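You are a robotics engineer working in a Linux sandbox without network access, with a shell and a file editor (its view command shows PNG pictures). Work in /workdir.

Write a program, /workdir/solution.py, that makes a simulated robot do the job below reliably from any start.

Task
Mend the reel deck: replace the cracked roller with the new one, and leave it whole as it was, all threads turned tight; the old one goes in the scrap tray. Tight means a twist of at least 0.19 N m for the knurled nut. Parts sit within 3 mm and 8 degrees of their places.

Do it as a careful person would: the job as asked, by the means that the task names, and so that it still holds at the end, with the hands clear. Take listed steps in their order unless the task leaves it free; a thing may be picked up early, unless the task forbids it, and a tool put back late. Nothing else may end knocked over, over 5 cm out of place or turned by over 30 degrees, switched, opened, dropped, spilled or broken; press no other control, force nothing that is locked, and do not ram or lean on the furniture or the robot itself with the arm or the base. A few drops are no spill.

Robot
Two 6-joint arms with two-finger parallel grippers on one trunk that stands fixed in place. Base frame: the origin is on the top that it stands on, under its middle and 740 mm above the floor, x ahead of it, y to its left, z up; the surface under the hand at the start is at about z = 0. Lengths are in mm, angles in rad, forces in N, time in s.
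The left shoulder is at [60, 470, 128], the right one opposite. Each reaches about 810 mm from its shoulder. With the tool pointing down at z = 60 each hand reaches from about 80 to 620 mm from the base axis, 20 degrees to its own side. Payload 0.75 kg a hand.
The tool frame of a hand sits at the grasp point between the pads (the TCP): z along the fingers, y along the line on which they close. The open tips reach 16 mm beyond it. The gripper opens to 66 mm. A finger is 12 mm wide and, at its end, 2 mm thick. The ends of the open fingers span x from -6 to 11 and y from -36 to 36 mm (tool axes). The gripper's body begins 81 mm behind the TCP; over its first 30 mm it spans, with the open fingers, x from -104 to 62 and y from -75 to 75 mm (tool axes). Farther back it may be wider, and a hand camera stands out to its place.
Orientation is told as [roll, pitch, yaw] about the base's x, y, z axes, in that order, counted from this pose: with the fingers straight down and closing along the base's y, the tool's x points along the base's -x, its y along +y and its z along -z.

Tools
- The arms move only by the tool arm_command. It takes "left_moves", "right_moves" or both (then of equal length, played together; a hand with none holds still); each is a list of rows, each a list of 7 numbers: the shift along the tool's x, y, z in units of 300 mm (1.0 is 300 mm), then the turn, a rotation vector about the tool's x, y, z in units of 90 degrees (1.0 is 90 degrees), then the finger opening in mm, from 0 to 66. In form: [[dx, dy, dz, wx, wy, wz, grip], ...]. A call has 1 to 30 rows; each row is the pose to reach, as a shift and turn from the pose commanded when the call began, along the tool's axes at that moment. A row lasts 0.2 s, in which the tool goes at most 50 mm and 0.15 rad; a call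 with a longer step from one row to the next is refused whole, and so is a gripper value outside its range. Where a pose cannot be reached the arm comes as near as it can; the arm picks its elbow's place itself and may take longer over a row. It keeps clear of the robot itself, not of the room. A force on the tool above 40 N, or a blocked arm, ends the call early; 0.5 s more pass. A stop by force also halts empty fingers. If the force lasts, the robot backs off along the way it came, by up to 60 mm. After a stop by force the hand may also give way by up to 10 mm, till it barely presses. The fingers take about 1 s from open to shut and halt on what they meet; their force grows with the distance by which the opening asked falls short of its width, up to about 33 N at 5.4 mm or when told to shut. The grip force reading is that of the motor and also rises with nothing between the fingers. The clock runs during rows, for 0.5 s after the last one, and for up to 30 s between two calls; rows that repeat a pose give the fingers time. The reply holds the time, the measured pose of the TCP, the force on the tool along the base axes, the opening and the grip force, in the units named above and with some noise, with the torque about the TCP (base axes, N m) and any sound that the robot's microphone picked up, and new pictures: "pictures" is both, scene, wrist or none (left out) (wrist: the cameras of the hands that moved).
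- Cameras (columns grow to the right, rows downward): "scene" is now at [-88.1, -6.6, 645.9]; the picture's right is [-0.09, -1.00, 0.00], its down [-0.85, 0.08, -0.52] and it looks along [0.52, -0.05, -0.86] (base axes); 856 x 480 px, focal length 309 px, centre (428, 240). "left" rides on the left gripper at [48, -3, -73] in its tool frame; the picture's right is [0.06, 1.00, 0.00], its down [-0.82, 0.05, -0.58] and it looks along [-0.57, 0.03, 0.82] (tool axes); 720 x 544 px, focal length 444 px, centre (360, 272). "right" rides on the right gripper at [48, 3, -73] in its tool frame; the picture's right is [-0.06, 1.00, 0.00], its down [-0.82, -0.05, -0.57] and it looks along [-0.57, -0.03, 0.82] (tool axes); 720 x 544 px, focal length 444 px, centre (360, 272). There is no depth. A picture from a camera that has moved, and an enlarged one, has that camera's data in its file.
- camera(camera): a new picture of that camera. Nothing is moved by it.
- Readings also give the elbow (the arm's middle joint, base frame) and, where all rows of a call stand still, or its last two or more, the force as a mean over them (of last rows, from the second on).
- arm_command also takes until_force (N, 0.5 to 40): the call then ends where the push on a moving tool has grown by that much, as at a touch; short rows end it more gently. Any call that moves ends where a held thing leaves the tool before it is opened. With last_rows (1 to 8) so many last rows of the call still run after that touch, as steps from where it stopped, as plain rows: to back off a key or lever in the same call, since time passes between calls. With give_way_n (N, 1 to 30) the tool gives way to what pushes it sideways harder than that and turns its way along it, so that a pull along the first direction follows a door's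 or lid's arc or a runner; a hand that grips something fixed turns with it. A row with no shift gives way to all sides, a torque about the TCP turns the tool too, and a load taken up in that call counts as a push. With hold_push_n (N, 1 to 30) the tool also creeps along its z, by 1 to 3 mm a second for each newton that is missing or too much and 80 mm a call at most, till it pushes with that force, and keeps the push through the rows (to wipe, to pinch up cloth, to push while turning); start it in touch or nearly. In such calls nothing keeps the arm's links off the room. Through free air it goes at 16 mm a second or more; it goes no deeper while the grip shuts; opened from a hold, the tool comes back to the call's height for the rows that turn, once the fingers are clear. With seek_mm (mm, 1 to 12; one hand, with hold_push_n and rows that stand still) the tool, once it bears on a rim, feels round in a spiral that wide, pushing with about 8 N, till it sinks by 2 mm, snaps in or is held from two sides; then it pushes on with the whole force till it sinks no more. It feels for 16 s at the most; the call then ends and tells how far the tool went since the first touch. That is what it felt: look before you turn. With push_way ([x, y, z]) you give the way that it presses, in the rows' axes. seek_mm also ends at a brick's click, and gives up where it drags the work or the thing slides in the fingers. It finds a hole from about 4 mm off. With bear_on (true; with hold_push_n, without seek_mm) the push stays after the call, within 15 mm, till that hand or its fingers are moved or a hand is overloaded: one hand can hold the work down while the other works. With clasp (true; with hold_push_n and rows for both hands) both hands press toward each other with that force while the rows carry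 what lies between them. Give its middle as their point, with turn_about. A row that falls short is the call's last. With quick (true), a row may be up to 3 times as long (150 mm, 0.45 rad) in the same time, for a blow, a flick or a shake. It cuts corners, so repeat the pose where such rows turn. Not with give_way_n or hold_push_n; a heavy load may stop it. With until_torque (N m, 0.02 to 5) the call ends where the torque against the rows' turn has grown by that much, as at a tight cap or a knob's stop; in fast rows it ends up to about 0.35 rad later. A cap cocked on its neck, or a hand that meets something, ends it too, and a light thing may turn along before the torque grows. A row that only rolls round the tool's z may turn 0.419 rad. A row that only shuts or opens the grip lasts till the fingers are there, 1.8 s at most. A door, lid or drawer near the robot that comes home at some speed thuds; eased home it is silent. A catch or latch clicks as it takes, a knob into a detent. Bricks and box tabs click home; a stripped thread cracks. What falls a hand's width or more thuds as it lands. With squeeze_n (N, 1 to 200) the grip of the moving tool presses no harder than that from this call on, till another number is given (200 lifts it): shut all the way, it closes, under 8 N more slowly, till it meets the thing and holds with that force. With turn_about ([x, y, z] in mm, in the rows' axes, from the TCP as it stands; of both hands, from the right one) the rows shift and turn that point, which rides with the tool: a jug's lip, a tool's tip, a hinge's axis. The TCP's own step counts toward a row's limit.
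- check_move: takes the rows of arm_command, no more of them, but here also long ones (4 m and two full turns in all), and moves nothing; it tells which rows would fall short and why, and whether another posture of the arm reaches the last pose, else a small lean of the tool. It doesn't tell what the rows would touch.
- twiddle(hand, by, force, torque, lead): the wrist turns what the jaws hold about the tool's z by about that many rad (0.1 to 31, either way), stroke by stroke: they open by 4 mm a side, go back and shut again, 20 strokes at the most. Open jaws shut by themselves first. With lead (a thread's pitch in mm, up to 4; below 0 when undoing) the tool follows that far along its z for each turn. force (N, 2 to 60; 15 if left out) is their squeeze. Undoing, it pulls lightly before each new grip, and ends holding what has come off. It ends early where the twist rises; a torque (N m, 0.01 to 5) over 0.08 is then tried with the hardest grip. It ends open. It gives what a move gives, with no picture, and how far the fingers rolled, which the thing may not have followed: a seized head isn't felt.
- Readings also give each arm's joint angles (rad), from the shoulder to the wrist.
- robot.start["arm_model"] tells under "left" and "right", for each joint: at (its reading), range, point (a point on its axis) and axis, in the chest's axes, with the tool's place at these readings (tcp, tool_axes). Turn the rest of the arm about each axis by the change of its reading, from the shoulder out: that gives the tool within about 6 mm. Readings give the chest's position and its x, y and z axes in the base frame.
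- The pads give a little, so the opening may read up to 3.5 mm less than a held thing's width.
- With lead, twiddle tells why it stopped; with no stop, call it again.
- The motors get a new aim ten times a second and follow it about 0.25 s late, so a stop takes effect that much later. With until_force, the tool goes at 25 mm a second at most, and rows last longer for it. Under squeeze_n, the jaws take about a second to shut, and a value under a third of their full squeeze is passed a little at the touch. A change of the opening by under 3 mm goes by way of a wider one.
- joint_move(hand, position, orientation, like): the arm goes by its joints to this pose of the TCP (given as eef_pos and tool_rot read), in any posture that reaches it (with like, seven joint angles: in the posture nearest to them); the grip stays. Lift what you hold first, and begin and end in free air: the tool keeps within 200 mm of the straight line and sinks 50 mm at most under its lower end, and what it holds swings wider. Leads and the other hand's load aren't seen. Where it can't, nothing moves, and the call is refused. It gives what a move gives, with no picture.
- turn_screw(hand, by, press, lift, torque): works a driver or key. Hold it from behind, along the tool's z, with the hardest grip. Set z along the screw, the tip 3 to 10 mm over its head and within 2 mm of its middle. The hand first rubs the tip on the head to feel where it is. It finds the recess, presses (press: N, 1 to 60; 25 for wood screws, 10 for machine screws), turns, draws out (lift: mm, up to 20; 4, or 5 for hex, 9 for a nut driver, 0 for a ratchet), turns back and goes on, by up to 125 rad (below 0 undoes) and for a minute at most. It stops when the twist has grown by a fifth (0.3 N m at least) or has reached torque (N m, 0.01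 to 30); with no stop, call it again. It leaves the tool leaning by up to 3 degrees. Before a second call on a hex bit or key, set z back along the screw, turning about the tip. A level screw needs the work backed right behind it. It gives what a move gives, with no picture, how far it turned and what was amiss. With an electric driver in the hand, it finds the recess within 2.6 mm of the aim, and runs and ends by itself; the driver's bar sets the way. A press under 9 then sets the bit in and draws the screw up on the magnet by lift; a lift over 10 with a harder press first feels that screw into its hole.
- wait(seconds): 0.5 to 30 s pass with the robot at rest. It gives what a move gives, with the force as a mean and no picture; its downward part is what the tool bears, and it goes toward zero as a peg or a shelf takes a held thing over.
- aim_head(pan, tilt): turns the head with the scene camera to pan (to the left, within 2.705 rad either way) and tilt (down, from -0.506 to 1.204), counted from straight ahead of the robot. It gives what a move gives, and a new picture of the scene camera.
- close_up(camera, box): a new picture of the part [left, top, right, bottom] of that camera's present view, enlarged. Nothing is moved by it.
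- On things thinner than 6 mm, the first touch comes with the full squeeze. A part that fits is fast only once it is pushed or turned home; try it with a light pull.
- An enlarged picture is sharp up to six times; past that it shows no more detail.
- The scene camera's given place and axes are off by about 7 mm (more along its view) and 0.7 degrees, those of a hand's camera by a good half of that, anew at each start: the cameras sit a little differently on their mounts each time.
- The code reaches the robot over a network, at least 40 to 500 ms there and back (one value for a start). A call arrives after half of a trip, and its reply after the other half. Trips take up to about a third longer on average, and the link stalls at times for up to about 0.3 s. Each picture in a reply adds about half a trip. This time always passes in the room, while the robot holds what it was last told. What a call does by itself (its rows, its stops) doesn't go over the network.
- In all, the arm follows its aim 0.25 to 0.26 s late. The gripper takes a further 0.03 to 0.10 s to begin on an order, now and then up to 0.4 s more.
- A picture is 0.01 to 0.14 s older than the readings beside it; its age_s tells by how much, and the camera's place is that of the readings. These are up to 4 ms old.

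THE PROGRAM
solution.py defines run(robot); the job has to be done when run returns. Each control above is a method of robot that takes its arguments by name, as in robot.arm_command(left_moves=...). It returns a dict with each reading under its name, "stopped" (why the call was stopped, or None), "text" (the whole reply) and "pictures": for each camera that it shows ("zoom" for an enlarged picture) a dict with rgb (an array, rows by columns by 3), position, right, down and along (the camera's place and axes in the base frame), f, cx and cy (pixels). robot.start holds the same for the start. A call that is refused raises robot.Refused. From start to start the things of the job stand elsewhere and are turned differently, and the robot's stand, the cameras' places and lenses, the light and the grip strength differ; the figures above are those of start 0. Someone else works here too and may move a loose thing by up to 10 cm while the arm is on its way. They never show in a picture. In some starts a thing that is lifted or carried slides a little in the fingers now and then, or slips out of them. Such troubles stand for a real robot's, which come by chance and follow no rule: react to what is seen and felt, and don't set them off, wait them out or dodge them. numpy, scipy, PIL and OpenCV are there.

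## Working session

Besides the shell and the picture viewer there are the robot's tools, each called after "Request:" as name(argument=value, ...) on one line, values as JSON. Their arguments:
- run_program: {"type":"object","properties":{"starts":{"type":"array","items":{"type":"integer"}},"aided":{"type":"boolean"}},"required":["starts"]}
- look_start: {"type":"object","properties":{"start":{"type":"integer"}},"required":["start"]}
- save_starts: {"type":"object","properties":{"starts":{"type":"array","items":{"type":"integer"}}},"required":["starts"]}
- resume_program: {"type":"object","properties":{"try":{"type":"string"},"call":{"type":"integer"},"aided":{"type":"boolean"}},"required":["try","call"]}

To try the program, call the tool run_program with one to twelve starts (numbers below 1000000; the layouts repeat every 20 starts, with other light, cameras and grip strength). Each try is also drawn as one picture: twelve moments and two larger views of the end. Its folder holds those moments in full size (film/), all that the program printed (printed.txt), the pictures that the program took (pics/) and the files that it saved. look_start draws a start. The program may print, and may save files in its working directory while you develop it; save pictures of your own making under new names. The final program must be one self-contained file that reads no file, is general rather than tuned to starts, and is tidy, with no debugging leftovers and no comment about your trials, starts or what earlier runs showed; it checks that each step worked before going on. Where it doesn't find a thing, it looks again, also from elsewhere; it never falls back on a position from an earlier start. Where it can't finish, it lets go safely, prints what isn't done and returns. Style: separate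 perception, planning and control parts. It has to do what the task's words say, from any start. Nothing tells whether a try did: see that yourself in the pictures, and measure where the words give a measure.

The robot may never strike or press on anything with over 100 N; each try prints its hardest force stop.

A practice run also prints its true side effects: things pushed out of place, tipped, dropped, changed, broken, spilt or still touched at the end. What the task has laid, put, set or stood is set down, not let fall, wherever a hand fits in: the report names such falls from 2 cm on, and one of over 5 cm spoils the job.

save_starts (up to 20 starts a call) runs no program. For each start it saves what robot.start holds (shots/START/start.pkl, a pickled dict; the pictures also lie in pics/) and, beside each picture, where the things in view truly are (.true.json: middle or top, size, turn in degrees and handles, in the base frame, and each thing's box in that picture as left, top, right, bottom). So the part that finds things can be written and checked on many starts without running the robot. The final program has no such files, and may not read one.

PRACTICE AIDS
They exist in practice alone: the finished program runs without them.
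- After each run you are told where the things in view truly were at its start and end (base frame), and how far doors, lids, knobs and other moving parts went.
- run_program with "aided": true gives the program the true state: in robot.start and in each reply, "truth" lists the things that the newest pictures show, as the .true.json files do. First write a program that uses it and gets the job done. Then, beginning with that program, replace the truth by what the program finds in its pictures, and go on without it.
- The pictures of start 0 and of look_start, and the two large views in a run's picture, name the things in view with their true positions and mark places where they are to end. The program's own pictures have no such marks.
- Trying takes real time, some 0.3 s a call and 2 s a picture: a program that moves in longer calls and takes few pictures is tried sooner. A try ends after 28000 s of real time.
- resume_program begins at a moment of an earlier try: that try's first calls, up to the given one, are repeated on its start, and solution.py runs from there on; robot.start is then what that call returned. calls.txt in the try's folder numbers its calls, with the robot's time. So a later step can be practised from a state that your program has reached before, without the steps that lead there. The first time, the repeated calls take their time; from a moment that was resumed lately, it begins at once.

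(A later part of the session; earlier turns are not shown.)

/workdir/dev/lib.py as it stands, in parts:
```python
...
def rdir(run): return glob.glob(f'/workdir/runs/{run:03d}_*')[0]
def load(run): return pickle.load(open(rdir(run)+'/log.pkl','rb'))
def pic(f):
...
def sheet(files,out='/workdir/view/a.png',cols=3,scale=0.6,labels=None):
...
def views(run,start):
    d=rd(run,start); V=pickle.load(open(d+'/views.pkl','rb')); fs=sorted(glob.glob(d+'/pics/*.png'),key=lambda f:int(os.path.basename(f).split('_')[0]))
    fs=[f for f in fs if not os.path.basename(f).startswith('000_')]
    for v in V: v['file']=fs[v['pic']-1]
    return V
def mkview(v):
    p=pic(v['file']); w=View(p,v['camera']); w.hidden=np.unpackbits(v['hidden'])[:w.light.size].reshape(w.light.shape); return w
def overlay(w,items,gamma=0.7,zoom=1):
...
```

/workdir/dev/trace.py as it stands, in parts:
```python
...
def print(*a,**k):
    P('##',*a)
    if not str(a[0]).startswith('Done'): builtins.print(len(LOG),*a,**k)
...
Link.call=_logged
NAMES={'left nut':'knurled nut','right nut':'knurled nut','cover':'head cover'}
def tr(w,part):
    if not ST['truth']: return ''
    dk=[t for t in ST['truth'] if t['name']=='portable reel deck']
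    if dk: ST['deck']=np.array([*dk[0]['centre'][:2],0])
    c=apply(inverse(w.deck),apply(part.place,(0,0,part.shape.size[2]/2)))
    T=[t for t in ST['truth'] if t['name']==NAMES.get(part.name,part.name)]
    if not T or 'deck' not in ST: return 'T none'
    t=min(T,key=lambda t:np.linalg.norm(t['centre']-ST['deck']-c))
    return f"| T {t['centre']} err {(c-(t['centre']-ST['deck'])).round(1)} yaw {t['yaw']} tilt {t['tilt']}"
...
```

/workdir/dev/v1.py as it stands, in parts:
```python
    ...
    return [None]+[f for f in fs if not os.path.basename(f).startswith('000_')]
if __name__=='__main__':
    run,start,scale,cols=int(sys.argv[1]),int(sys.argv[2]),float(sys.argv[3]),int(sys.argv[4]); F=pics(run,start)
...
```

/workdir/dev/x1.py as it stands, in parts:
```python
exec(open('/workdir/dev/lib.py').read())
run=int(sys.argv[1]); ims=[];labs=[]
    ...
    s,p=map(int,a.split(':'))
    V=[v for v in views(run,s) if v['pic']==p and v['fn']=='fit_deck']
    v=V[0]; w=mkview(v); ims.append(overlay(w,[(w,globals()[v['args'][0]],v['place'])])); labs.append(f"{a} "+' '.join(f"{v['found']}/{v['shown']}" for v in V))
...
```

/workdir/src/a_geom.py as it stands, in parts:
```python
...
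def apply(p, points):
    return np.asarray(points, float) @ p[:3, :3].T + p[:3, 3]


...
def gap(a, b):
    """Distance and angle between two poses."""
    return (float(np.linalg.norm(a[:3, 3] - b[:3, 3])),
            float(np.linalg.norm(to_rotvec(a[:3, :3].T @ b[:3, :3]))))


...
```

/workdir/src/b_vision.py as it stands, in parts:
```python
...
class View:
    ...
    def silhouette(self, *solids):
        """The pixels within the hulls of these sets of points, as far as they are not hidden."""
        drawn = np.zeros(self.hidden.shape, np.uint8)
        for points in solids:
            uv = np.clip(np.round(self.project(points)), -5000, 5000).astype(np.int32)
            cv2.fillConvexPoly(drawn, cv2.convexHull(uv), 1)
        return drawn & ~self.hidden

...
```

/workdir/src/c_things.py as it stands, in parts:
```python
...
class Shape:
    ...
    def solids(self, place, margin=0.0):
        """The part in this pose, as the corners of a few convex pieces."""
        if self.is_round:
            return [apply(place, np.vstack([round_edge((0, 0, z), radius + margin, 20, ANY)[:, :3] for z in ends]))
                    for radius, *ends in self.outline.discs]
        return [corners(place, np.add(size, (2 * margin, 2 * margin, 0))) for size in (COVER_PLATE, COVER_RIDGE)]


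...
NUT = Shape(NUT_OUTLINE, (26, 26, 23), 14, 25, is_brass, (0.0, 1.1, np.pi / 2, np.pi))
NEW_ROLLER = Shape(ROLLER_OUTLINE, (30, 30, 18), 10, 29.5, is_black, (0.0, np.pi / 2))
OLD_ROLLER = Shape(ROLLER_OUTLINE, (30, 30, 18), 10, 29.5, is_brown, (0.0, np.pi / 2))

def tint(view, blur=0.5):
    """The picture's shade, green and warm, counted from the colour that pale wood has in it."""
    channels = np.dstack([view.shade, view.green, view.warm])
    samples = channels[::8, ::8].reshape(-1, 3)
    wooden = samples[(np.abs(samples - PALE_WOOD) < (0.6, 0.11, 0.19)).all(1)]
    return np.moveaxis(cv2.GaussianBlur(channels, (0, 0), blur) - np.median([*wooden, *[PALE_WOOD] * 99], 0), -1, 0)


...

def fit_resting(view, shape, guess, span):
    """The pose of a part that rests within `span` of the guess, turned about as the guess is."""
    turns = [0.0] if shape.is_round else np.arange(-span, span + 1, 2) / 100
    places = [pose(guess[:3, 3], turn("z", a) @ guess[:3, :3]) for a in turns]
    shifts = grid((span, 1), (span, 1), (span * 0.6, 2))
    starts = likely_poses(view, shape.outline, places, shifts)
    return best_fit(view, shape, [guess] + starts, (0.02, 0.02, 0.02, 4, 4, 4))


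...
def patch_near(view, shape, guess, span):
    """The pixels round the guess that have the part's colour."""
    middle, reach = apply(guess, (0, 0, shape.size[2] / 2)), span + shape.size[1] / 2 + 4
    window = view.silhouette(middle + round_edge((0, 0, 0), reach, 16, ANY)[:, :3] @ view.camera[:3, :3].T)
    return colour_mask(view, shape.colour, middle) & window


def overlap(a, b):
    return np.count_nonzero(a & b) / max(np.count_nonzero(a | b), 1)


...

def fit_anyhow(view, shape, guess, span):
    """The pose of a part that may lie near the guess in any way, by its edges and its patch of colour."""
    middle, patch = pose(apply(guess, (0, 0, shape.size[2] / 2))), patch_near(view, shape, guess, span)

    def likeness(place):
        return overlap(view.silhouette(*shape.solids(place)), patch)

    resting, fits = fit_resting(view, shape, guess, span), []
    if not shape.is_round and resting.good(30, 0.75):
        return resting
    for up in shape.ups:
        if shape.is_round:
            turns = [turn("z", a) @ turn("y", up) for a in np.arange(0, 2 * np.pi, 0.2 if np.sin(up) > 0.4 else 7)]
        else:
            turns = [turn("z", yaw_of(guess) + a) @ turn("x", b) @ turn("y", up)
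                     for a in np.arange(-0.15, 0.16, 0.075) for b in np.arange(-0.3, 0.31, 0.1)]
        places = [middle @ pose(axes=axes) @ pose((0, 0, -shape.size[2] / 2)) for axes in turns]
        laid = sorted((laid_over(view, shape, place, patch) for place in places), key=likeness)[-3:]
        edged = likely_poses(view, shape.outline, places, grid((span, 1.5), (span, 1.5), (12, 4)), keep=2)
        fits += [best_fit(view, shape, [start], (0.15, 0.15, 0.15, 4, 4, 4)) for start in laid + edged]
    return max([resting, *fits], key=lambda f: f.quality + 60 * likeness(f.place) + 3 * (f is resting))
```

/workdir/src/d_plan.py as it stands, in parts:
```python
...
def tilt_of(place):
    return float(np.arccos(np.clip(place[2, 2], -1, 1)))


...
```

View /workdir/view/a.png

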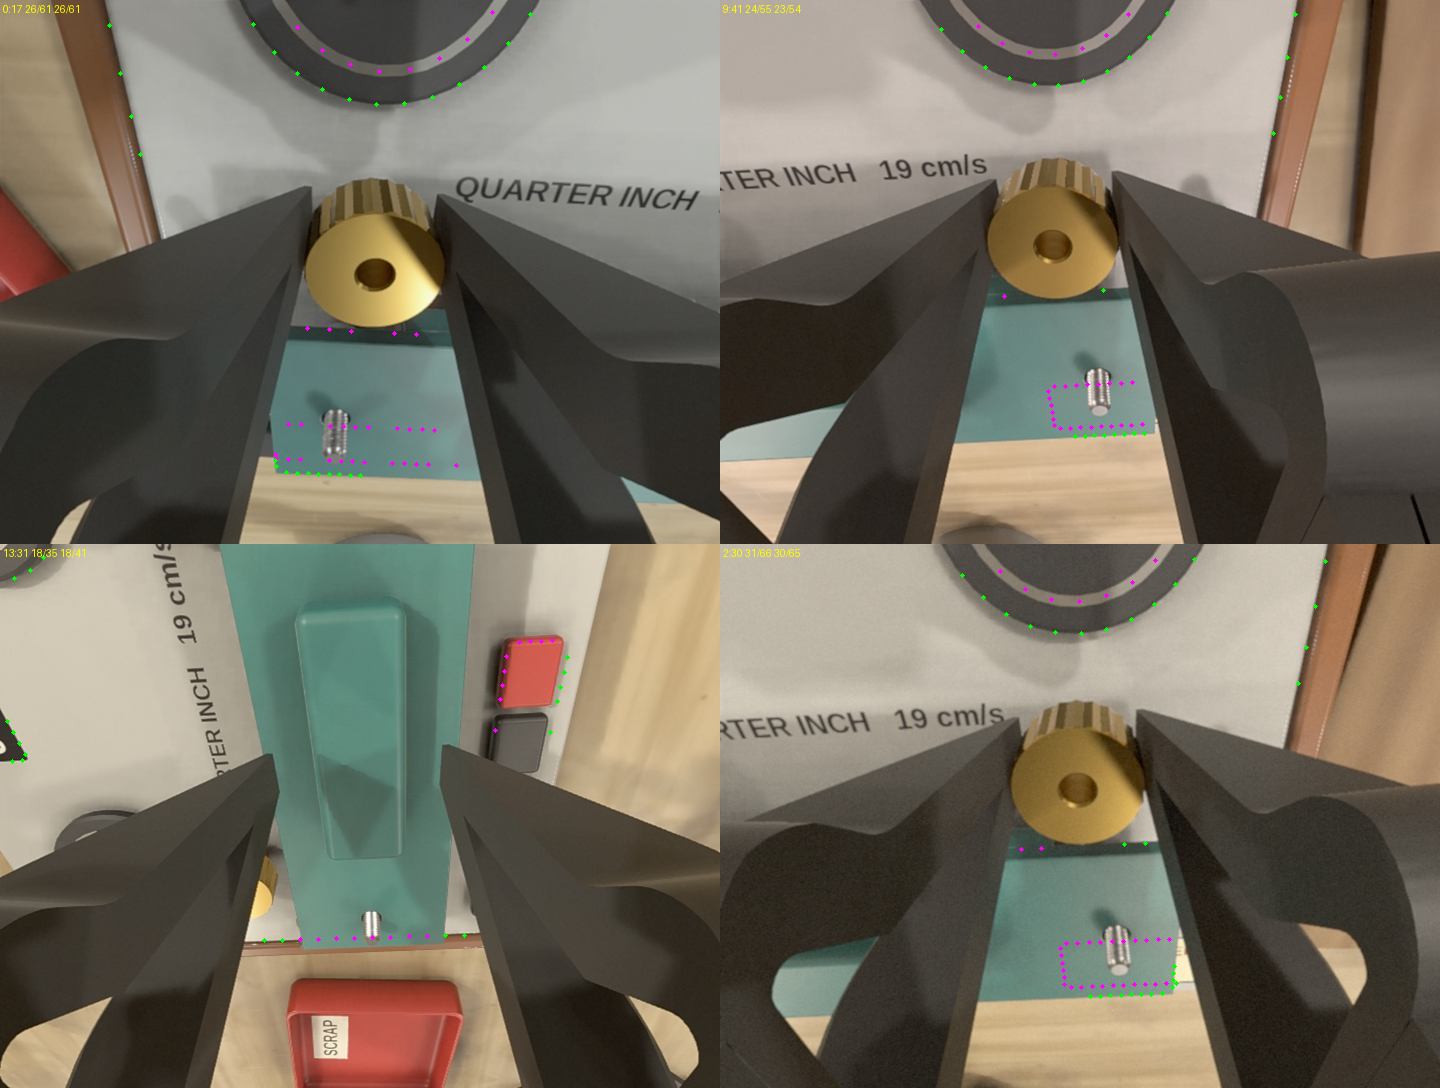

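```bash
cd /workdir && cat > dev/tr.sh <<'E'
#!/bin/bash
# tr.sh RUN START FROM TO : trace lines between two call numbers
awk -v a=$3 -v b=$4 '{n=substr($1,2)+0; if(n>=a&&n<=b) print}' /workdir/runs/$(printf %03d $1)_start$2/trace.txt | grep -v "snapshot\|stroke ->\|twist ->" | sed 's/np.float64//g; s/array//g' | cut -c1-${5:-230}
E
chmod +x dev/tr.sh; echo == 7; dev/tr.sh 17 7 280 312; echo == 6; dev/tr.sh 17 6 240 305; echo == 13; dev/tr.sh 17 13 222 245
```

```text
== 7
[280 t441]  let_go left
[283 t444]   look pic50 tcp [-33.2 274.9 64.05] Fz -7.8
[283 t444]  sight -> True 85/102 85/102 cracked roller at [-33.27 279. 5.45] tilt 0.4 | T [339.0, 252.0, 13.0] err [-2.3 -3. 1.5] yaw -69.0 tilt 0
[284 t444] find_tray -> True [336.46 251.3 0. ]
[284 t444] ## Done: put the cracked roller in the scrap tray.
[284 t444] take right new roller
[287 t450]  pick right new roller
[290 t454]    look pic52 tcp [ -93.9 -238.35 83.27] Fz 5.2
[290 t454]   sight -> True 21/87 33/50 new roller at [-100.45 -255.34 8.45] tilt 103.5 | T [296.0, -339.0, 20.0] err [-35.2 53.2 -13.7] yaw 126.0 tilt 0
[294 t466]    look pic53 tcp [-135.54 -256.19 41.57] Fz 6.4
[294 t466]   sight -> True 34/50 new roller at [ -97.83 -262.76 10.6 ] tilt 102.5 | T [297.0, -347.0, 20.0] err [-33.6 54. -11.3] yaw 125.0 tilt 0
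[296 t468]    look pic54 tcp [-132.12 -262.98 45.47] Fz -5.5
[296 t468]   sight -> True 27/48 new roller at [ -98.33 -262.54 10.03] tilt 102.0 | T [297.0, -347.0, 20.0] err [-34.1 54.2 -11.8] yaw 125.0 tilt 0
[297 t469]   >> arm_command stops so far: 1, the hardest at 40 N
[297 t469]   >> arm_command stopped in row 4 (right hand): the force on the tool passed its limit at 40 N (the readings are from after the stop); the commanded pose is now the measured one
[297 t469] ## the right hand met something on its way; trying again
[298 t470] >> joint_move stops so far: 1, the hardest at 40 N
[299 t474] >> arm_command stops so far: 1, the hardest at 40 N
[299 t474] take right new roller
[299 t474]  pick right new roller
[300 t480]   >> arm_command stops so far: 1, the hardest at 40 N
[301 t482]   >> arm_command stops so far: 1, the hardest at 40 N
[302 t482]    look pic55 tcp [-107.42 -262.7 77.17] Fz 6.1
[302 t482]   sight -> True 34/50 72/90 new roller at [-113.14 -254.31 10.5 ] tilt 98.3 | T [297.0, -347.0, 20.0] err [-49. 62.3 -10.8] yaw 125.0 tilt 0
[303 t485]   >> arm_command stops so far: 1, the hardest at 40 N
[304 t491]   >> arm_command stops so far: 1, the hardest at 40 N
[305 t494]   >> arm_command stops so far: 1, the hardest at 40 N
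[306 t494]    look pic56 tcp [-149.35 -255.34 45.97] Fz 5.5
[306 t494]   sight -> True 77/90 new roller at [ -96.34 -263.29 7.83] tilt 105.3 | T [297.0, -347.0, 20.0] err [-32. 53.6 -14.6] yaw 125.0 tilt 0
[307 t496]   >> arm_command stops so far: 1, the hardest at 40 N
[308 t496]    look pic57 tcp [-137.02 -263.5 38.47] Fz 4.5
[308 t496]   sight -> False 68/90 new roller at [ -96.34 -263.29 7.83] tilt 105.3 | T [297.0, -347.0, 20.0] err [-32. 53.6 -14.6] yaw 125.0 tilt 0
[308 t496] ## the new roller is not where it was seen; trying again
[309 t501] >> arm_command stops so far: 1, the hardest at 40 N
[309 t501] take right new roller
[309 t501]  search new roller
[310 t507]   >> arm_command stops so far: 1, the hardest at 40 N
== 6
[241 t370]   look pic35 tcp [-199.14 103.23 50.24] Fz 4.5 held 45/56 [ 0.01 0.03 32.14] [-0.1 0.1] w23.0 cover at [-198.96 103.13 18.09] tilt 0.2 | T [120.0, 123.0, 31.0] err [1. 0.2 0.6] yaw -89.0 tilt 0
[243 t373]   let_go left
[246 t376]    look pic36 tcp [-198.65 102.02 70.14] Fz -6.8
[246 t376]   sight -> True 74/80 74/80 cover at [-201.14 103.93 0.83] tilt 0.5 | T [117.0, 122.0, 14.0] err [1.9 2.1 0.3] yaw -88.0 tilt 0
[246 t376] ## Done: take off the cover.
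[246 t376] ## Done: stand the nuts up.
[246 t376] take left cracked roller
[246 t376]  pick left cracked roller
[251 t384]    look pic37 tcp [-40.67 -26.55 138.65] Fz 3.6 deck 102/112 d[ 1.5 -1.83 -2.09] 0.30deg
[251 t384]   sight -> True 81/103 81/103 cracked roller at [-41.57 -25.02 66.14] tilt 0.5 | T [278.0, -5.0, 75.0] err [ 0.3 -0. 0.1] yaw -90.0 tilt 0
[255 t389]    look pic38 tcp [-42.63 -24.34 114.18] Fz 2.3 deck 65/76 d[-0.88 0.2 1.83] 0.25deg
[255 t389]   sight -> False 77/103 cracked roller at [-41.57 -25.02 66.14] tilt 0.5 | T [278.0, -5.0, 75.0] err [ 0.3 -0. 0.1] yaw -90.0 tilt 0
[255 t389] ## the cracked roller is not where it was seen; trying again
[256 t391] take left cracked roller
[256 t391]  search cracked roller
[260 t396]   candidates -> [([293., -4., 63.])]
[263 t403]    look pic41 tcp [-38.58 -25.23 136.75] Fz 3.0 deck 98/100 d[ 0.18 -1.03 -0.89] 0.40deg
[263 t403]   sight -> True 82/103 82/103 cracked roller at [-41.73 -25.21 65.82] tilt 0.2 | T [278.0, -5.0, 75.0] err [ 0.2 -0.2 -0.2] yaw -90.0 tilt 0
[266 t412]  pick left cracked roller
[271 t419]    look pic42 tcp [-41.87 -24.51 141.11] Fz -2.8 deck 106/115 d[-0.04 -0.07 0.23] 0.29deg
[271 t419]   sight -> True 83/103 83/103 cracked roller at [-41.6 -25.02 66.14] tilt 0.5 | T [278.0, -5.0, 75.0] err [ 0.3 -0. 0.1] yaw -90.0 tilt 0
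[273 t422]    look pic43 tcp [-42.66 -23.18 114.58] Fz 2.0 deck 64/76 d[ 0.2 0.42 -0.23] 0.24deg
[273 t422]   sight -> False 77/103 cracked roller at [-41.6 -25.02 66.14] tilt 0.5 | T [278.0, -5.0, 75.0] err [ 0.3 -0. 0.1] yaw -90.0 tilt 0
[273 t422] ## the cracked roller is not where it was seen; trying again
[274 t424] take left cracked roller
[274 t424]  search cracked roller
[278 t430]   candidates -> [([293., -4., 63.])]
[281 t436]    look pic46 tcp [-39.16 -23.61 139.13] Fz 4.1 deck 103/105 d[ 0.11 -0.18 -0.32] 0.09deg
[281 t436]   sight -> True 81/103 81/103 cracked roller at [-41.7 -25.31 65.88] tilt 0.4 | T [278.0, -5.0, 75.0] err [ 0.2 -0.3 -0.1] yaw -90.0 tilt 0
[284 t444]  pick left cracked roller
[287 t450]    look pic47 tcp [-41.46 -25.46 140.67] Fz 4.2 deck 104/116 d[ 0.02 -0.67 0.39] 0.20deg
[287 t450]   sight -> True 83/103 83/103 cracked roller at [-41.61 -25.05 66.12] tilt 0.5 | T [278.0, -5.0, 75.0] err [ 0.3 -0.1 0.1] yaw -90.0 tilt 0
[289 t453]    look pic48 tcp [-42.71 -25.22 110.97] Fz 1.8 deck 62/71 d[-0.06 0.63 -0.4 ] 0.21deg
[289 t453]   sight -> False 80/103 cracked roller at [-41.61 -25.05 66.12] tilt 0.5 | T [278.0, -5.0, 75.0] err [ 0.3 -0.1 0.1] yaw -90.0 tilt 0
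[289 t453] ## the cracked roller is not where it was seen; trying again
[290 t455] take left cracked roller
[290 t455]  search cracked roller
[294 t460]   candidates -> [([294., -4., 63.])]
[300 t470]    look pic51 tcp [-39.25 -24.44 137.12] Fz -7.4 deck 98/101 d[-0.19 0.17 -0.02] 0.07deg
[300 t470]   sight -> True 83/103 83/103 cracked roller at [-41.75 -25.23 65.83] tilt 0.2 | T [278.0, -5.0, 75.0] err [ 0.2 -0.2 -0.2] yaw -90.0 tilt 0
[303 t478]  pick left cracked roller
== 13
[222 t379]    look pic39 tcp [-225.96 -132.94 73.93] Fz -7.8
[222 t379]   sight -> True 82/85 82/85 cover at [-228.06 -132.54 0.8 ] tilt 0.6 | T [92.0, -163.0, 14.0] err [-0.1 0.3 0.3] yaw -90.0 tilt 0
[222 t379] ## Done: take off the cover.
[222 t379] ## Done: stand the nuts up.
[222 t379] take left cracked roller
[224 t385]  pick left cracked roller
[230 t394]    look pic40 tcp [-40.59 -22.66 122.79] Fz -1.0 deck 69/83 d[1.71 2.31 0.7 ] 1.46deg
[230 t394]   sight -> True 80/102 80/102 cracked roller at [-41.54 -24.86 66.71] tilt 0.2 | T [278.0, -55.0, 75.0] err [0.4 0.1 0.7] yaw -90.0 tilt 0
[230 t394] ## the left hand cannot get at the cracked roller; trying again
[231 t397] take left cracked roller
[233 t403]  pick right cracked roller
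[237 t409]    look pic41 tcp [-41.55 -23.17 142.17] Fz 4.9 deck 117/123 d[-0.38 0.75 -1.16] 0.54deg
[237 t409]   sight -> True 88/103 88/103 cracked roller at [-41.82 -25.05 65.67] tilt 0.4 | T [278.0, -55.0, 75.0] err [ 0.1 -0. -0.3] yaw -90.0 tilt 0
[239 t412]    look pic42 tcp [-42.86 -25.39 112.84] Fz 4.4 deck 93/99 d[ 0.28 -0.01 0.17] 0.11deg
[239 t412]   sight -> True 81/104 cracked roller at [-41.73 -24.78 65.54] tilt 0.5 | T [278.0, -55.0, 75.0] err [ 0.2 0.2 -0.5] yaw -90.0 tilt 0
[243 t418]   pull -> True Fz -7.8
[245 t420]   look pic43 tcp [-42.14 -23.73 115.57] Fz -5.7 deck 88/93 d[-0.07 0.06 0.73] 0.03deg held 70/75 [ 0.04 -0.07 20.08] [-1.8 -0. ] w28.6 cracked roller at [-42.04 -24.08 95.49] tilt 2.4 | T [278.0, -54.0, 105.0] err [ 0.1
[245 t420]  put_aside right cracked roller
```

```bash
cd /workdir && cat > dev/x2.py <<'E'
# x2.py RUN cols s:p ... : overlay of last part fit + colour patch
exec(open('/workdir/dev/lib.py').read())
run=int(sys.argv[1]); ims=[];labs=[]
for a in sys.argv[3:]:
    s,p=map(int,a.split(':'))
    v=[v for v in views(run,s) if v['pic']==p and v['fn'] in('fit_resting','fit_anyhow')][-1]
    w=mkview(v); sh=globals()[v['args'][0]]; im=overlay(w,[(w,sh.outline,v['place'])],gamma=0.8)
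    patch=patch_near(w,sh,v['place'],20); drawn=w.silhouette(*sh.solids(v['place']))
    cv2.drawContours(im,cv2.findContours(patch,cv2.RETR_LIST,cv2.CHAIN_APPROX_NONE)[0],-1,(255,255,0),1)
    t=tint(w)[:,drawn>0]
    print(a,v['found'],v['shown'],'share',round(overlap(drawn,drawn&patch),2),'overlap',round(overlap(drawn,patch),2),'tint',np.percentile(t,[15,50,85],axis=1).T.round(2).tolist(),'ref',(np.array([w.shade,w.green,w.warm])-tint(w))[:,5:-5,5:-5].mean((1,2)))
    ims.append(im); labs.append(a)
sheet(ims,cols=int(sys.argv[2]),scale=0.75,labels=labs)
E
python3 dev/x2.py 17 2 7:52 7:53 7:55 7:56 6:37 6:38
```

```text
7:52 33 50 share 0.27 overlap 0.26 tint [[-0.08, 0.63, 0.64], [0.1, 0.16, 0.17], [-0.42, -0.41, -0.31]] ref [ 4.8  -0.25  0.62]
7:53 34 50 share 0.27 overlap 0.23 tint [[-0.12, 0.51, 0.55], [0.1, 0.11, 0.12], [-0.33, -0.31, -0.3]] ref [ 4.73 -0.24  0.61]
7:55 72 90 share 0.21 overlap 0.2 tint [[0.1, 0.66, 0.67], [0.11, 0.16, 0.17], [-0.41, -0.4, -0.31]] ref [ 4.79 -0.25  0.62]
7:56 77 90 share 0.26 overlap 0.23 tint [[-0.06, 0.55, 0.57], [0.1, 0.12, 0.13], [-0.33, -0.32, -0.31]] ref [ 4.81 -0.25  0.61]
6:37 81 103 share 0.43 overlap 0.43 tint [[-0.26, -0.2, -0.09], [-0.14, -0.09, 0.02], [-0.17, 0.13, 0.39]] ref [ 4.95 -0.18  0.48]
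6:38 77 103 share 0.13 overlap 0.13 tint [[-0.35, -0.2, 0.07], [-0.1, -0.02, 0.06], [-0.18, 0.01, 0.2]] ref [ 4.95 -0.18  0.47]
```

View /workdir/view/a.png

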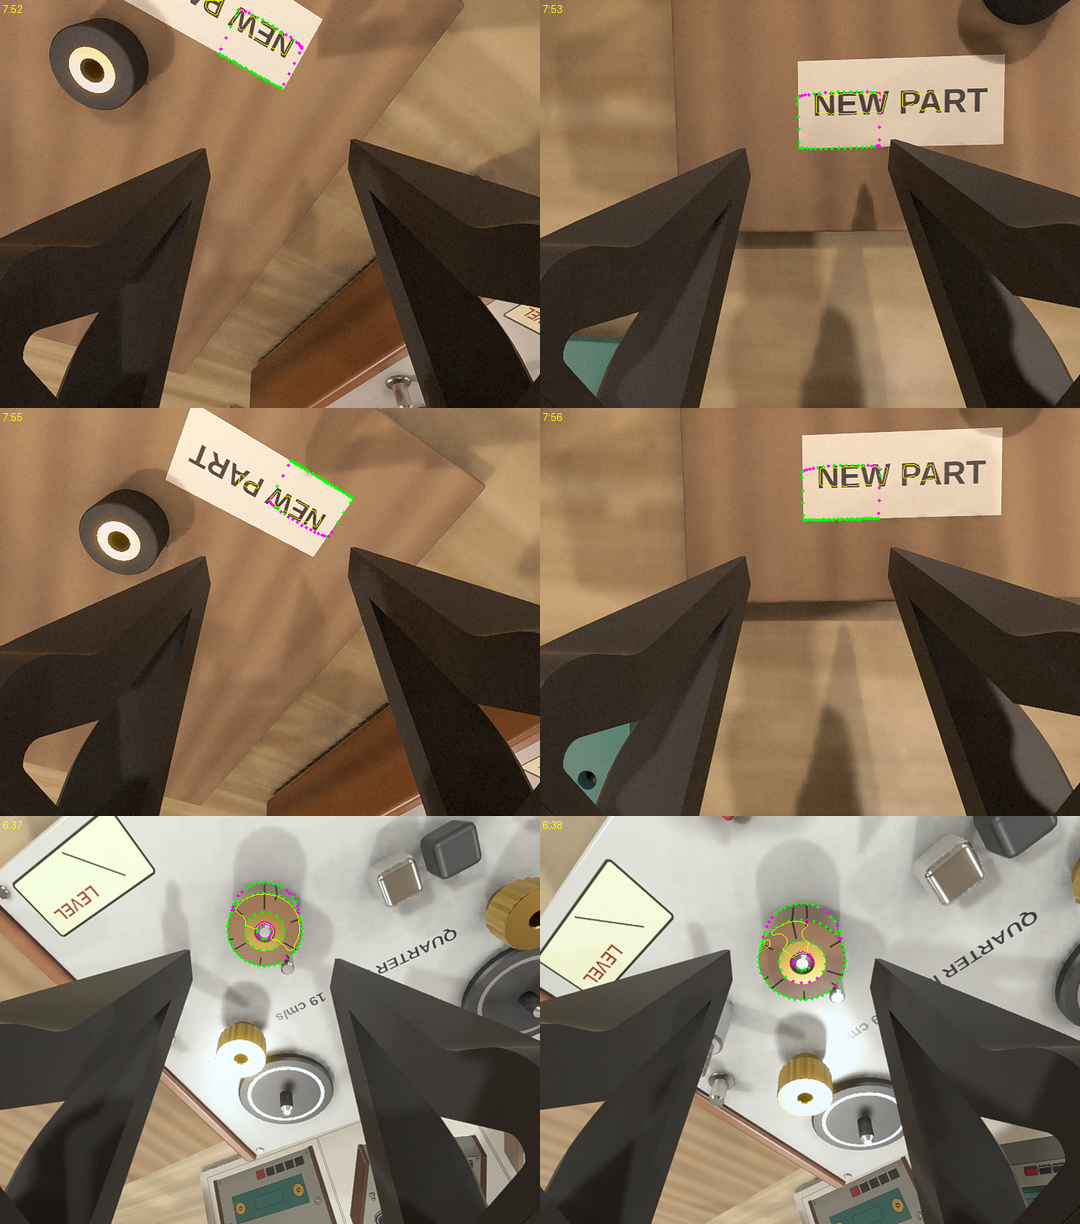

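```bash
cd /workdir && cat > dev/x3.py <<'E'
# stats of part fits against truth
exec(open('/workdir/dev/lib.py').read())
from multiprocessing import Pool
NM={'NUT':'knurled nut','COVER':'head cover','NEW_ROLLER':'new roller','OLD_ROLLER':'cracked roller'}
def job(d):
    run,s=int(d.split('/')[-1][:3]),int(d.split('start')[-1]); L=pickle.load(open(d+'/log.pkl','rb')); V=views(run,s); out=[]; deck=None; tdeck=None
    last={}
    for v in V:
        if v['fn']=='fit_deck' and 'zoom' not in v['file']: deck=v['args'][1][:3,3]
        if v['fn'] in('fit_resting','fit_anyhow') and 'zoom' not in v['file'] and deck is not None and v['args'][0] : last[v['pic']]=(v,deck)
    for v,deck in last.values():
        T=L[v['call']-1][3].get('truth',[])
        for r in L[:v['call']][::-1]:
            dk=[t for t in r[3].get('truth',[]) if t['name']=='portable reel deck']
            if dk: tdeck=np.array([*dk[0]['centre'][:2],0]); break
        sh=globals()[v['args'][0]]; w=mkview(v); c=apply(v['place'],(0,0,sh.size[2]/2))-deck
        e=min([np.linalg.norm(np.array(t['centre'])-tdeck-c) for t in T if t['name']==NM[v['args'][0]]]+[999])
        drawn=w.silhouette(*sh.solids(v['place'])); patch=patch_near(w,sh,v['place'],0)
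        out.append((run,s,v['pic'],v['args'][0],v['fn'],round(e,1),v['found'],v['shown'],round(np.degrees(tilt_of(v['place']))),round(overlap(drawn,drawn&patch),2),round(overlap(drawn,patch),2),round(gap(v['place'],v['args'][1])[0],1)))
    return out
if __name__=='__main__':
    R=sum(Pool(2).map(job,[d for r in sys.argv[1:] for d in sorted(glob.glob(f'/workdir/runs/{int(r):03d}_*'))]),[])
    pickle.dump(R,open('/workdir/dev/x3.pkl','wb'))
E
time python3 dev/x3.py 16 17 && python3 - <<'E'
import pickle,numpy as np
R=pickle.load(open('/workdir/dev/x3.pkl','rb'))
for n in ('NUT','COVER','NEW_ROLLER','OLD_ROLLER'):
    G=[r for r in R if r[3]==n and r[5]<20 and r[8]<20]
    print(n,'upright true',len(G),'edge share',np.percentile([r[6]/max(r[7],1) for r in G],[0,1,5,50]).round(2),'found',np.percentile([r[6] for r in G],[0,1,5,50]),'colour',np.percentile([r[9] for r in G],[0,1,5,20,50]))
    for r in sorted(G,key=lambda r:r[9])[:4]+sorted(G,key=lambda r:r[6]/max(r[7],1))[:3]: print('   ',r)
print('others')
for r in R:
    if not(r[5]<20 and r[8]<20): print(r)
E
```

```text
NUT upright true 502 edge share [0.6  0.62 0.7  0.87] found [51. 53. 60. 74.] colour [0.61   0.63   0.6705 0.77   0.83  ]
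    (16, 19, 94, 'NUT', 'fit_resting', np.float64(1.1), 66, 86, 1, np.float64(0.61), np.float64(0.61), 1.3)
    (17, 7, 107, 'NUT', 'fit_resting', np.float64(1.1), 63, 85, 1, np.float64(0.62), np.float64(0.62), 0.8)
    (17, 7, 108, 'NUT', 'fit_resting', np.float64(0.8), 69, 86, 1, np.float64(0.62), np.float64(0.62), 1.4)
    (16, 13, 11, 'NUT', 'fit_resting', np.float64(1.5), 62, 85, 1, np.float64(0.63), np.float64(0.63), 1.0)
    (16, 13, 95, 'NUT', 'fit_resting', np.float64(2.6), 51, 85, 1, np.float64(0.66), np.float64(0.66), 0.7)
    (16, 13, 98, 'NUT', 'fit_resting', np.float64(2.6), 51, 85, 1, np.float64(0.7), np.float64(0.7), 1.0)
    (17, 14, 185, 'NUT', 'fit_anyhow', np.float64(10.1), 66, 108, 2, np.float64(0.93), np.float64(0.92), 1.7)
COVER upright true 126 edge share [0.78 0.78 0.8  0.9 ] found [53.   54.25 62.   73.  ] colour [0.98 0.98 0.99 0.99 0.99]
    (16, 1, 27, 'COVER', 'fit_anyhow', np.float64(1.0), 72, 86, 1, np.float64(0.98), np.float64(0.98), 1.3)
    (16, 1, 50, 'COVER', 'fit_anyhow', np.float64(2.8), 67, 78, 0, np.float64(0.98), np.float64(0.98), 1.6)
    (16, 16, 33, 'COVER', 'fit_anyhow', np.float64(1.4), 83, 85, 0, np.float64(0.98), np.float64(0.98), 4.0)
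    (16, 3, 35, 'COVER', 'fit_anyhow', np.float64(2.8), 76, 77, 0, np.float64(0.98), np.float64(0.98), 1.5)
    (16, 1, 51, 'COVER', 'fit_resting', np.float64(1.9), 53, 68, 1, np.float64(0.99), np.float64(0.99), 1.3)
    (17, 3, 30, 'COVER', 'fit_resting', np.float64(0.5), 58, 74, 0, np.float64(0.99), np.float64(0.99), 0.8)
    (17, 5, 33, 'COVER', 'fit_resting', np.float64(1.2), 62, 79, 1, np.float64(0.99), np.float64(0.99), 0.3)
NEW_ROLLER upright true 64 edge share [0.79 0.8  0.83 0.88] found [81.   82.26 85.   91.  ] colour [0.94   0.9463 0.9715 0.98   0.98  ]
    (16, 18, 54, 'NEW_ROLLER', 'fit_resting', np.float64(1.0), 90, 104, 1, np.float64(0.94), np.float64(0.94), 1.0)
    (17, 7, 72, 'NEW_ROLLER', 'fit_resting', np.float64(0.3), 87, 103, 1, np.float64(0.95), np.float64(0.95), 0.4)
    (16, 19, 58, 'NEW_ROLLER', 'fit_resting', np.float64(0.9), 86, 103, 1, np.float64(0.97), np.float64(0.97), 0.6)
    (17, 2, 55, 'NEW_ROLLER', 'fit_anyhow', np.float64(2.9), 87, 102, 1, np.float64(0.97), np.float64(0.97), 5.8)
    (17, 9, 87, 'NEW_ROLLER', 'fit_resting', np.float64(0.9), 81, 103, 1, np.float64(1.0), np.float64(0.98), 0.9)
    (17, 14, 122, 'NEW_ROLLER', 'fit_resting', np.float64(0.4), 83, 103, 1, np.float64(1.0), np.float64(0.98), 0.2)
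    (17, 3, 50, 'NEW_ROLLER', 'fit_resting', np.float64(1.2), 84, 103, 1, np.float64(0.99), np.float64(0.98), 1.2)
OLD_ROLLER upright true 106 edge share [0.75 0.75 0.76 0.82] found [77. 77. 78. 84.] colour [0.13  0.161 0.415 0.72  0.805]
    (17, 6, 38, 'OLD_ROLLER', 'fit_resting', np.float64(0.7), 77, 103, 1, np.float64(0.13), np.float64(0.13), 0.2)
    (17, 6, 43, 'OLD_ROLLER', 'fit_resting', np.float64(0.7), 77, 103, 1, np.float64(0.16), np.float64(0.16), 0.2)
    (17, 6, 48, 'OLD_ROLLER', 'fit_resting', np.float64(0.8), 80, 103, 0, np.float64(0.18), np.float64(0.18), 0.2)
    (17, 6, 53, 'OLD_ROLLER', 'fit_resting', np.float64(0.7), 78, 103, 1, np.float64(0.22), np.float64(0.22), 0.2)
    (16, 19, 40, 'OLD_ROLLER', 'fit_anyhow', np.float64(1.3), 77, 103, 0, np.float64(0.98), np.float64(0.98), 1.0)
    (17, 5, 40, 'OLD_ROLLER', 'fit_resting', np.float64(0.7), 77, 103, 0, np.float64(0.65), np.float64(0.65), 0.2)
    (17, 6, 38, 'OLD_ROLLER', 'fit_resting', np.float64(0.7), 77, 103, 1, np.float64(0.13), np.float64(0.13), 0.2)
others
(16, 1, 70, 'NUT', 'fit_anyhow', np.float64(92.5), 14, 63, 57, np.float64(0.0), np.float64(0.0), 34.8)
(16, 5, 23, 'NUT', 'fit_anyhow', np.float64(217.3), 33, 63, 67, np.float64(0.03), np.float64(0.03), 22.9)
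(16, 5, 30, 'NUT', 'fit_anyhow', np.float64(218.7), 33, 64, 66, np.float64(0.05), np.float64(0.05), 22.2)
(16, 5, 31, 'NUT', 'fit_anyhow', np.float64(237.9), 55, 88, 68, np.float64(0.25), np.float64(0.18), 27.4)
(16, 5, 38, 'NUT', 'fit_anyhow', np.float64(220.2), 38, 64, 70, np.float64(0.0), np.float64(0.0), 22.1)
(16, 5, 39, 'NUT', 'fit_anyhow', np.float64(239.1), 47, 77, 104, np.float64(0.46), np.float64(0.42), 53.7)
(16, 5, 47, 'NUT', 'fit_anyhow', np.float64(221.1), 37, 64, 70, np.float64(0.0), np.float64(0.0), 23.5)
(16, 5, 48, 'NUT', 'fit_anyhow', np.float64(213.4), 52, 83, 103, np.float64(0.0), np.float64(0.0), 26.2)
(16, 5, 53, 'NUT', 'fit_anyhow', np.float64(364.7), 0, 85, 0, np.float64(0.0), np.float64(0.0), 0.0)
(16, 9, 28, 'NUT', 'fit_anyhow', np.float64(40.6), 31, 64, 76, np.float64(0.0), np.float64(0.0), 30.2)
(16, 9, 29, 'NUT', 'fit_anyhow', np.float64(22.1), 43, 83, 88, np.float64(0.2), np.float64(0.18), 24.1)
(16, 9, 33, 'NUT', 'fit_anyhow', np.float64(64.4), 48, 83, 86, np.float64(0.01), np.float64(0.01), 37.0)
(16, 9, 34, 'NUT', 'fit_anyhow', np.float64(27.1), 41, 83, 88, np.float64(0.22), np.float64(0.19), 32.3)
(16, 9, 38, 'NUT', 'fit_anyhow', np.float64(41.7), 47, 84, 74, np.float64(0.0), np.float64(0.0), 30.3)
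(16, 9, 39, 'NUT', 'fit_anyhow', np.float64(27.6), 43, 83, 88, np.float64(0.2), np.float64(0.18), 33.2)
(16, 9, 42, 'NUT', 'fit_anyhow', np.float64(20.0), 42, 83, 84, np.float64(0.13), np.float64(0.11), 17.6)
(16, 9, 46, 'NUT', 'fit_anyhow', np.float64(20.4), 46, 84, 95, np.float64(0.0), np.float64(0.0), 33.9)
(16, 9, 50, 'NUT', 'fit_anyhow', np.float64(42.2), 54, 83, 74, np.float64(0.0), np.float64(0.0), 30.5)
(16, 9, 51, 'NUT', 'fit_anyhow', np.float64(47.2), 51, 73, 96, np.float64(0.0), np.float64(0.0), 24.6)
(16, 9, 52, 'NUT', 'fit_resting', np.float64(45.3), 52, 82, 101, np.float64(0.0), np.float64(0.0), 14.2)
(16, 9, 53, 'NUT', 'fit_resting', np.float64(44.8), 53, 83, 105, np.float64(0.0), np.float64(0.0), 4.6)
(16, 9, 57, 'NUT', 'fit_anyhow', np.float64(39.9), 55, 108, 75, np.float64(0.0), np.float64(0.0), 30.7)
(16, 9, 58, 'NUT', 'fit_anyhow', np.float64(28.1), 35, 83, 88, np.float64(0.22), np.float64(0.19), 33.5)
(16, 9, 62, 'NUT', 'fit_anyhow', np.float64(55.9), 43, 82, 85, np.float64(0.23), np.float64(0.22), 31.0)
(16, 9, 63, 'NUT', 'fit_anyhow', np.float64(27.2), 24, 63, 88, np.float64(0.22), np.float64(0.19), 32.4)
(16, 9, 67, 'NUT', 'fit_anyhow', np.float64(27.0), 43, 83, 88, np.float64(0.21), np.float64(0.18), 32.3)
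(16, 9, 68, 'NUT', 'fit_anyhow', np.float64(30.0), 46, 85, 85, np.float64(0.24), np.float64(0.21), 10.1)
(16, 9, 74, 'NUT', 'fit_anyhow', np.float64(74.0), 47, 76, 111, np.float64(0.0), np.float64(0.0), 47.4)
(16, 9, 78, 'NUT', 'fit_anyhow', np.float64(56.1), 48, 83, 86, np.float64(0.23), np.float64(0.22), 30.9)
(16, 9, 79, 'NUT', 'fit_anyhow', np.float64(30.2), 44, 83, 88, np.float64(0.14), np.float64(0.13), 36.1)
(16, 9, 83, 'NUT', 'fit_anyhow', np.float64(41.5), 33, 63, 76, np.float64(0.0), np.float64(0.0), 30.7)
(16, 9, 84, 'NUT', 'fit_anyhow', np.float64(29.1), 51, 86, 93, np.float64(0.0), np.float64(0.0), 31.2)
(16, 9, 85, 'NUT', 'fit_anyhow', np.float64(35.4), 53, 87, 84, np.float64(0.0), np.float64(0.0), 21.0)
(16, 9, 86, 'NUT', 'fit_resting', np.float64(34.6), 20, 100, 82, np.float64(0.0), np.float64(0.0), 7.1)
(17, 14, 21, 'NUT', 'fit_anyhow', np.float64(0.4), 84, 97, 89, np.float64(0.9), np.float64(0.9), 24.6)
(17, 14, 40, 'NUT', 'fit_anyhow', np.float64(2.8), 88, 98, 88, np.float64(0.87), np.float64(0.87), 2.8)
(17, 14, 41, 'NUT', 'fit_resting', np.float64(0.9), 75, 98, 89, np.float64(0.88), np.float64(0.88), 2.8)
(17, 14, 45, 'NUT', 'fit_anyhow', np.float64(3.1), 80, 98, 89, np.float64(0.99), np.float64(0.98), 2.6)
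(17, 14, 46, 'NUT', 'fit_anyhow', np.float64(3.6), 75, 98, 89, np.float64(0.97), np.float64(0.96), 0.9)
(17, 14, 47, 'NUT', 'fit_resting', np.float64(3.2), 89, 105, 90, np.float64(0.91), np.float64(0.91), 1.3)
(17, 14, 54, 'NUT', 'fit_anyhow', np.float64(7.1), 93, 105, 89, np.float64(0.97), np.float64(0.95), 2.4)
(17, 14, 55, 'NUT', 'fit_anyhow', np.float64(2.8), 93, 105, 90, np.float64(0.96), np.float64(0.95), 9.7)
(17, 14, 56, 'NUT', 'fit_resting', np.float64(7.4), 71, 107, 89, np.float64(0.93), np.float64(0.92), 9.9)
(17, 14, 57, 'NUT', 'fit_resting', np.float64(7.0), 83, 105, 89, np.float64(0.93), np.float64(0.92), 0.7)
(17, 14, 61, 'NUT', 'fit_anyhow', np.float64(6.2), 96, 106, 90, np.float64(0.93), np.float64(0.92), 4.7)
(17, 14, 62, 'NUT', 'fit_anyhow', np.float64(2.9), 80, 98, 90, np.float64(0.97), np.float64(0.96), 5.7)
(17, 14, 63, 'NUT', 'fit_resting', np.float64(6.0), 88, 105, 90, np.float64(0.92), np.float64(0.92), 5.4)
(17, 14, 64, 'NUT', 'fit_resting', np.float64(6.2), 88, 105, 90, np.float64(0.93), np.float64(0.93), 0.2)
(17, 14, 69, 'NUT', 'fit_anyhow', np.float64(2.0), 94, 129, 178, np.float64(0.96), np.float64(0.96), 19.7)
(17, 14, 70, 'NUT', 'fit_anyhow', np.float64(2.4), 89, 128, 178, np.float64(0.96), np.float64(0.96), 0.5)
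(17, 14, 71, 'NUT', 'fit_resting', np.float64(8.9), 90, 124, 179, np.float64(0.95), np.float64(0.94), 11.0)
(17, 14, 72, 'NUT', 'fit_resting', np.float64(8.0), 88, 125, 178, np.float64(0.96), np.float64(0.95), 1.4)
(17, 14, 76, 'NUT', 'fit_anyhow', np.float64(6.8), 85, 125, 90, np.float64(0.89), np.float64(0.88), 1.6)
(17, 14, 77, 'NUT', 'fit_anyhow', np.float64(3.3), 80, 98, 89, np.float64(0.99), np.float64(0.96), 8.3)
(17, 14, 78, 'NUT', 'fit_resting', np.float64(2.3), 81, 98, 89, np.float64(0.99), np.float64(0.98), 2.1)
(17, 14, 82, 'NUT', 'fit_anyhow', np.float64(1.9), 102, 121, 89, np.float64(0.99), np.float64(0.98), 1.9)
(17, 14, 83, 'NUT', 'fit_anyhow', np.float64(2.5), 84, 98, 89, np.float64(0.98), np.float64(0.98), 1.0)
(17, 14, 84, 'NUT', 'fit_resting', np.float64(2.3), 77, 96, 89, np.float64(0.98), np.float64(0.98), 0.8)
(17, 14, 88, 'NUT', 'fit_anyhow', np.float64(2.7), 88, 122, 89, np.float64(0.98), np.float64(0.97), 2.5)
(17, 14, 89, 'NUT', 'fit_anyhow', np.float64(3.1), 76, 99, 89, np.float64(0.98), np.float64(0.96), 0.7)
(17, 14, 90, 'NUT', 'fit_resting', np.float64(2.1), 78, 114, 90, np.float64(0.98), np.float64(0.97), 1.6)
(17, 14, 94, 'NUT', 'fit_anyhow', np.float64(2.3), 77, 98, 90, np.float64(0.99), np.float64(0.98), 4.8)
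(17, 14, 95, 'NUT', 'fit_anyhow', np.float64(2.7), 83, 99, 89, np.float64(0.97), np.float64(0.96), 0.6)
(17, 14, 96, 'NUT', 'fit_resting', np.float64(2.6), 86, 105, 90, np.float64(0.93), np.float64(0.93), 1.6)
(17, 14, 153, 'NUT', 'fit_anyhow', np.float64(4.0), 88, 129, 179, np.float64(0.97), np.float64(0.97), 21.8)
(17, 14, 154, 'NUT', 'fit_anyhow', np.float64(3.9), 88, 128, 179, np.float64(0.97), np.float64(0.97), 1.1)
(17, 14, 155, 'NUT', 'fit_resting', np.float64(4.8), 93, 122, 179, np.float64(0.97), np.float64(0.97), 7.2)
(17, 14, 156, 'NUT', 'fit_resting', np.float64(4.7), 95, 123, 178, np.float64(0.95), np.float64(0.95), 0.5)
(17, 14, 160, 'NUT', 'fit_anyhow', np.float64(7.6), 66, 85, 90, np.float64(0.87), np.float64(0.86), 31.2)
(17, 14, 161, 'NUT', 'fit_anyhow', np.float64(4.1), 88, 99, 89, np.float64(0.97), np.float64(0.97), 26.1)
(17, 14, 162, 'NUT', 'fit_resting', np.float64(7.7), 86, 105, 91, np.float64(0.93), np.float64(0.92), 8.4)
(17, 14, 163, 'NUT', 'fit_resting', np.float64(7.9), 88, 105, 91, np.float64(0.92), np.float64(0.91), 0.7)
(17, 14, 166, 'NUT', 'fit_anyhow', np.float64(3.3), 87, 99, 89, np.float64(0.97), np.float64(0.97), 15.0)
(17, 14, 167, 'NUT', 'fit_anyhow', np.float64(2.3), 85, 98, 89, np.float64(0.98), np.float64(0.97), 1.5)
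(17, 14, 168, 'NUT', 'fit_resting', np.float64(1.9), 80, 103, 89, np.float64(0.98), np.float64(0.98), 1.0)
(17, 14, 172, 'NUT', 'fit_anyhow', np.float64(1.4), 84, 98, 90, np.float64(0.98), np.float64(0.98), 1.7)
(17, 14, 173, 'NUT', 'fit_anyhow', np.float64(1.6), 84, 99, 90, np.float64(0.98), np.float64(0.97), 0.3)
(17, 14, 174, 'NUT', 'fit_resting', np.float64(1.6), 93, 120, 90, np.float64(0.99), np.float64(0.98), 0.7)
(17, 14, 178, 'NUT', 'fit_anyhow', np.float64(0.5), 104, 122, 89, np.float64(0.98), np.float64(0.97), 0.5)
(17, 14, 179, 'NUT', 'fit_anyhow', np.float64(1.6), 93, 105, 90, np.float64(0.97), np.float64(0.95), 1.2)
(17, 14, 180, 'NUT', 'fit_resting', np.float64(8.4), 79, 107, 89, np.float64(0.94), np.float64(0.92), 8.9)
(17, 14, 181, 'NUT', 'fit_resting', np.float64(8.2), 84, 105, 89, np.float64(0.93), np.float64(0.91), 0.2)
(17, 5, 46, 'NEW_ROLLER', 'fit_anyhow', np.float64(71.1), 0, 50, 90, np.float64(0.0), np.float64(0.0), 23.8)
(17, 7, 52, 'NEW_ROLLER', 'fit_anyhow', np.float64(66.0), 33, 50, 104, np.float64(0.27), np.float64(0.27), 18.5)
(17, 7, 53, 'NEW_ROLLER', 'fit_resting', np.float64(65.4), 34, 50, 102, np.float64(0.27), np.float64(0.26), 8.2)
(17, 7, 54, 'NEW_ROLLER', 'fit_resting', np.float64(66.0), 27, 48, 102, np.float64(0.28), np.float64(0.27), 0.8)
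(17, 7, 55, 'NEW_ROLLER', 'fit_anyhow', np.float64(80.9), 72, 90, 98, np.float64(0.21), np.float64(0.21), 17.0)
(17, 7, 56, 'NEW_ROLLER', 'fit_resting', np.float64(64.8), 77, 90, 105, np.float64(0.26), np.float64(0.26), 19.2)
(17, 7, 57, 'NEW_ROLLER', 'fit_resting', np.float64(61.1), 68, 90, 107, np.float64(0.3), np.float64(0.29), 8.0)
(17, 9, 67, 'NEW_ROLLER', 'fit_resting', np.float64(70.7), 0, 103, 1, np.float64(0.0), np.float64(0.0), 0.0)
real	0m17.894s
user	0m31.530s
sys	0m2.110s
```

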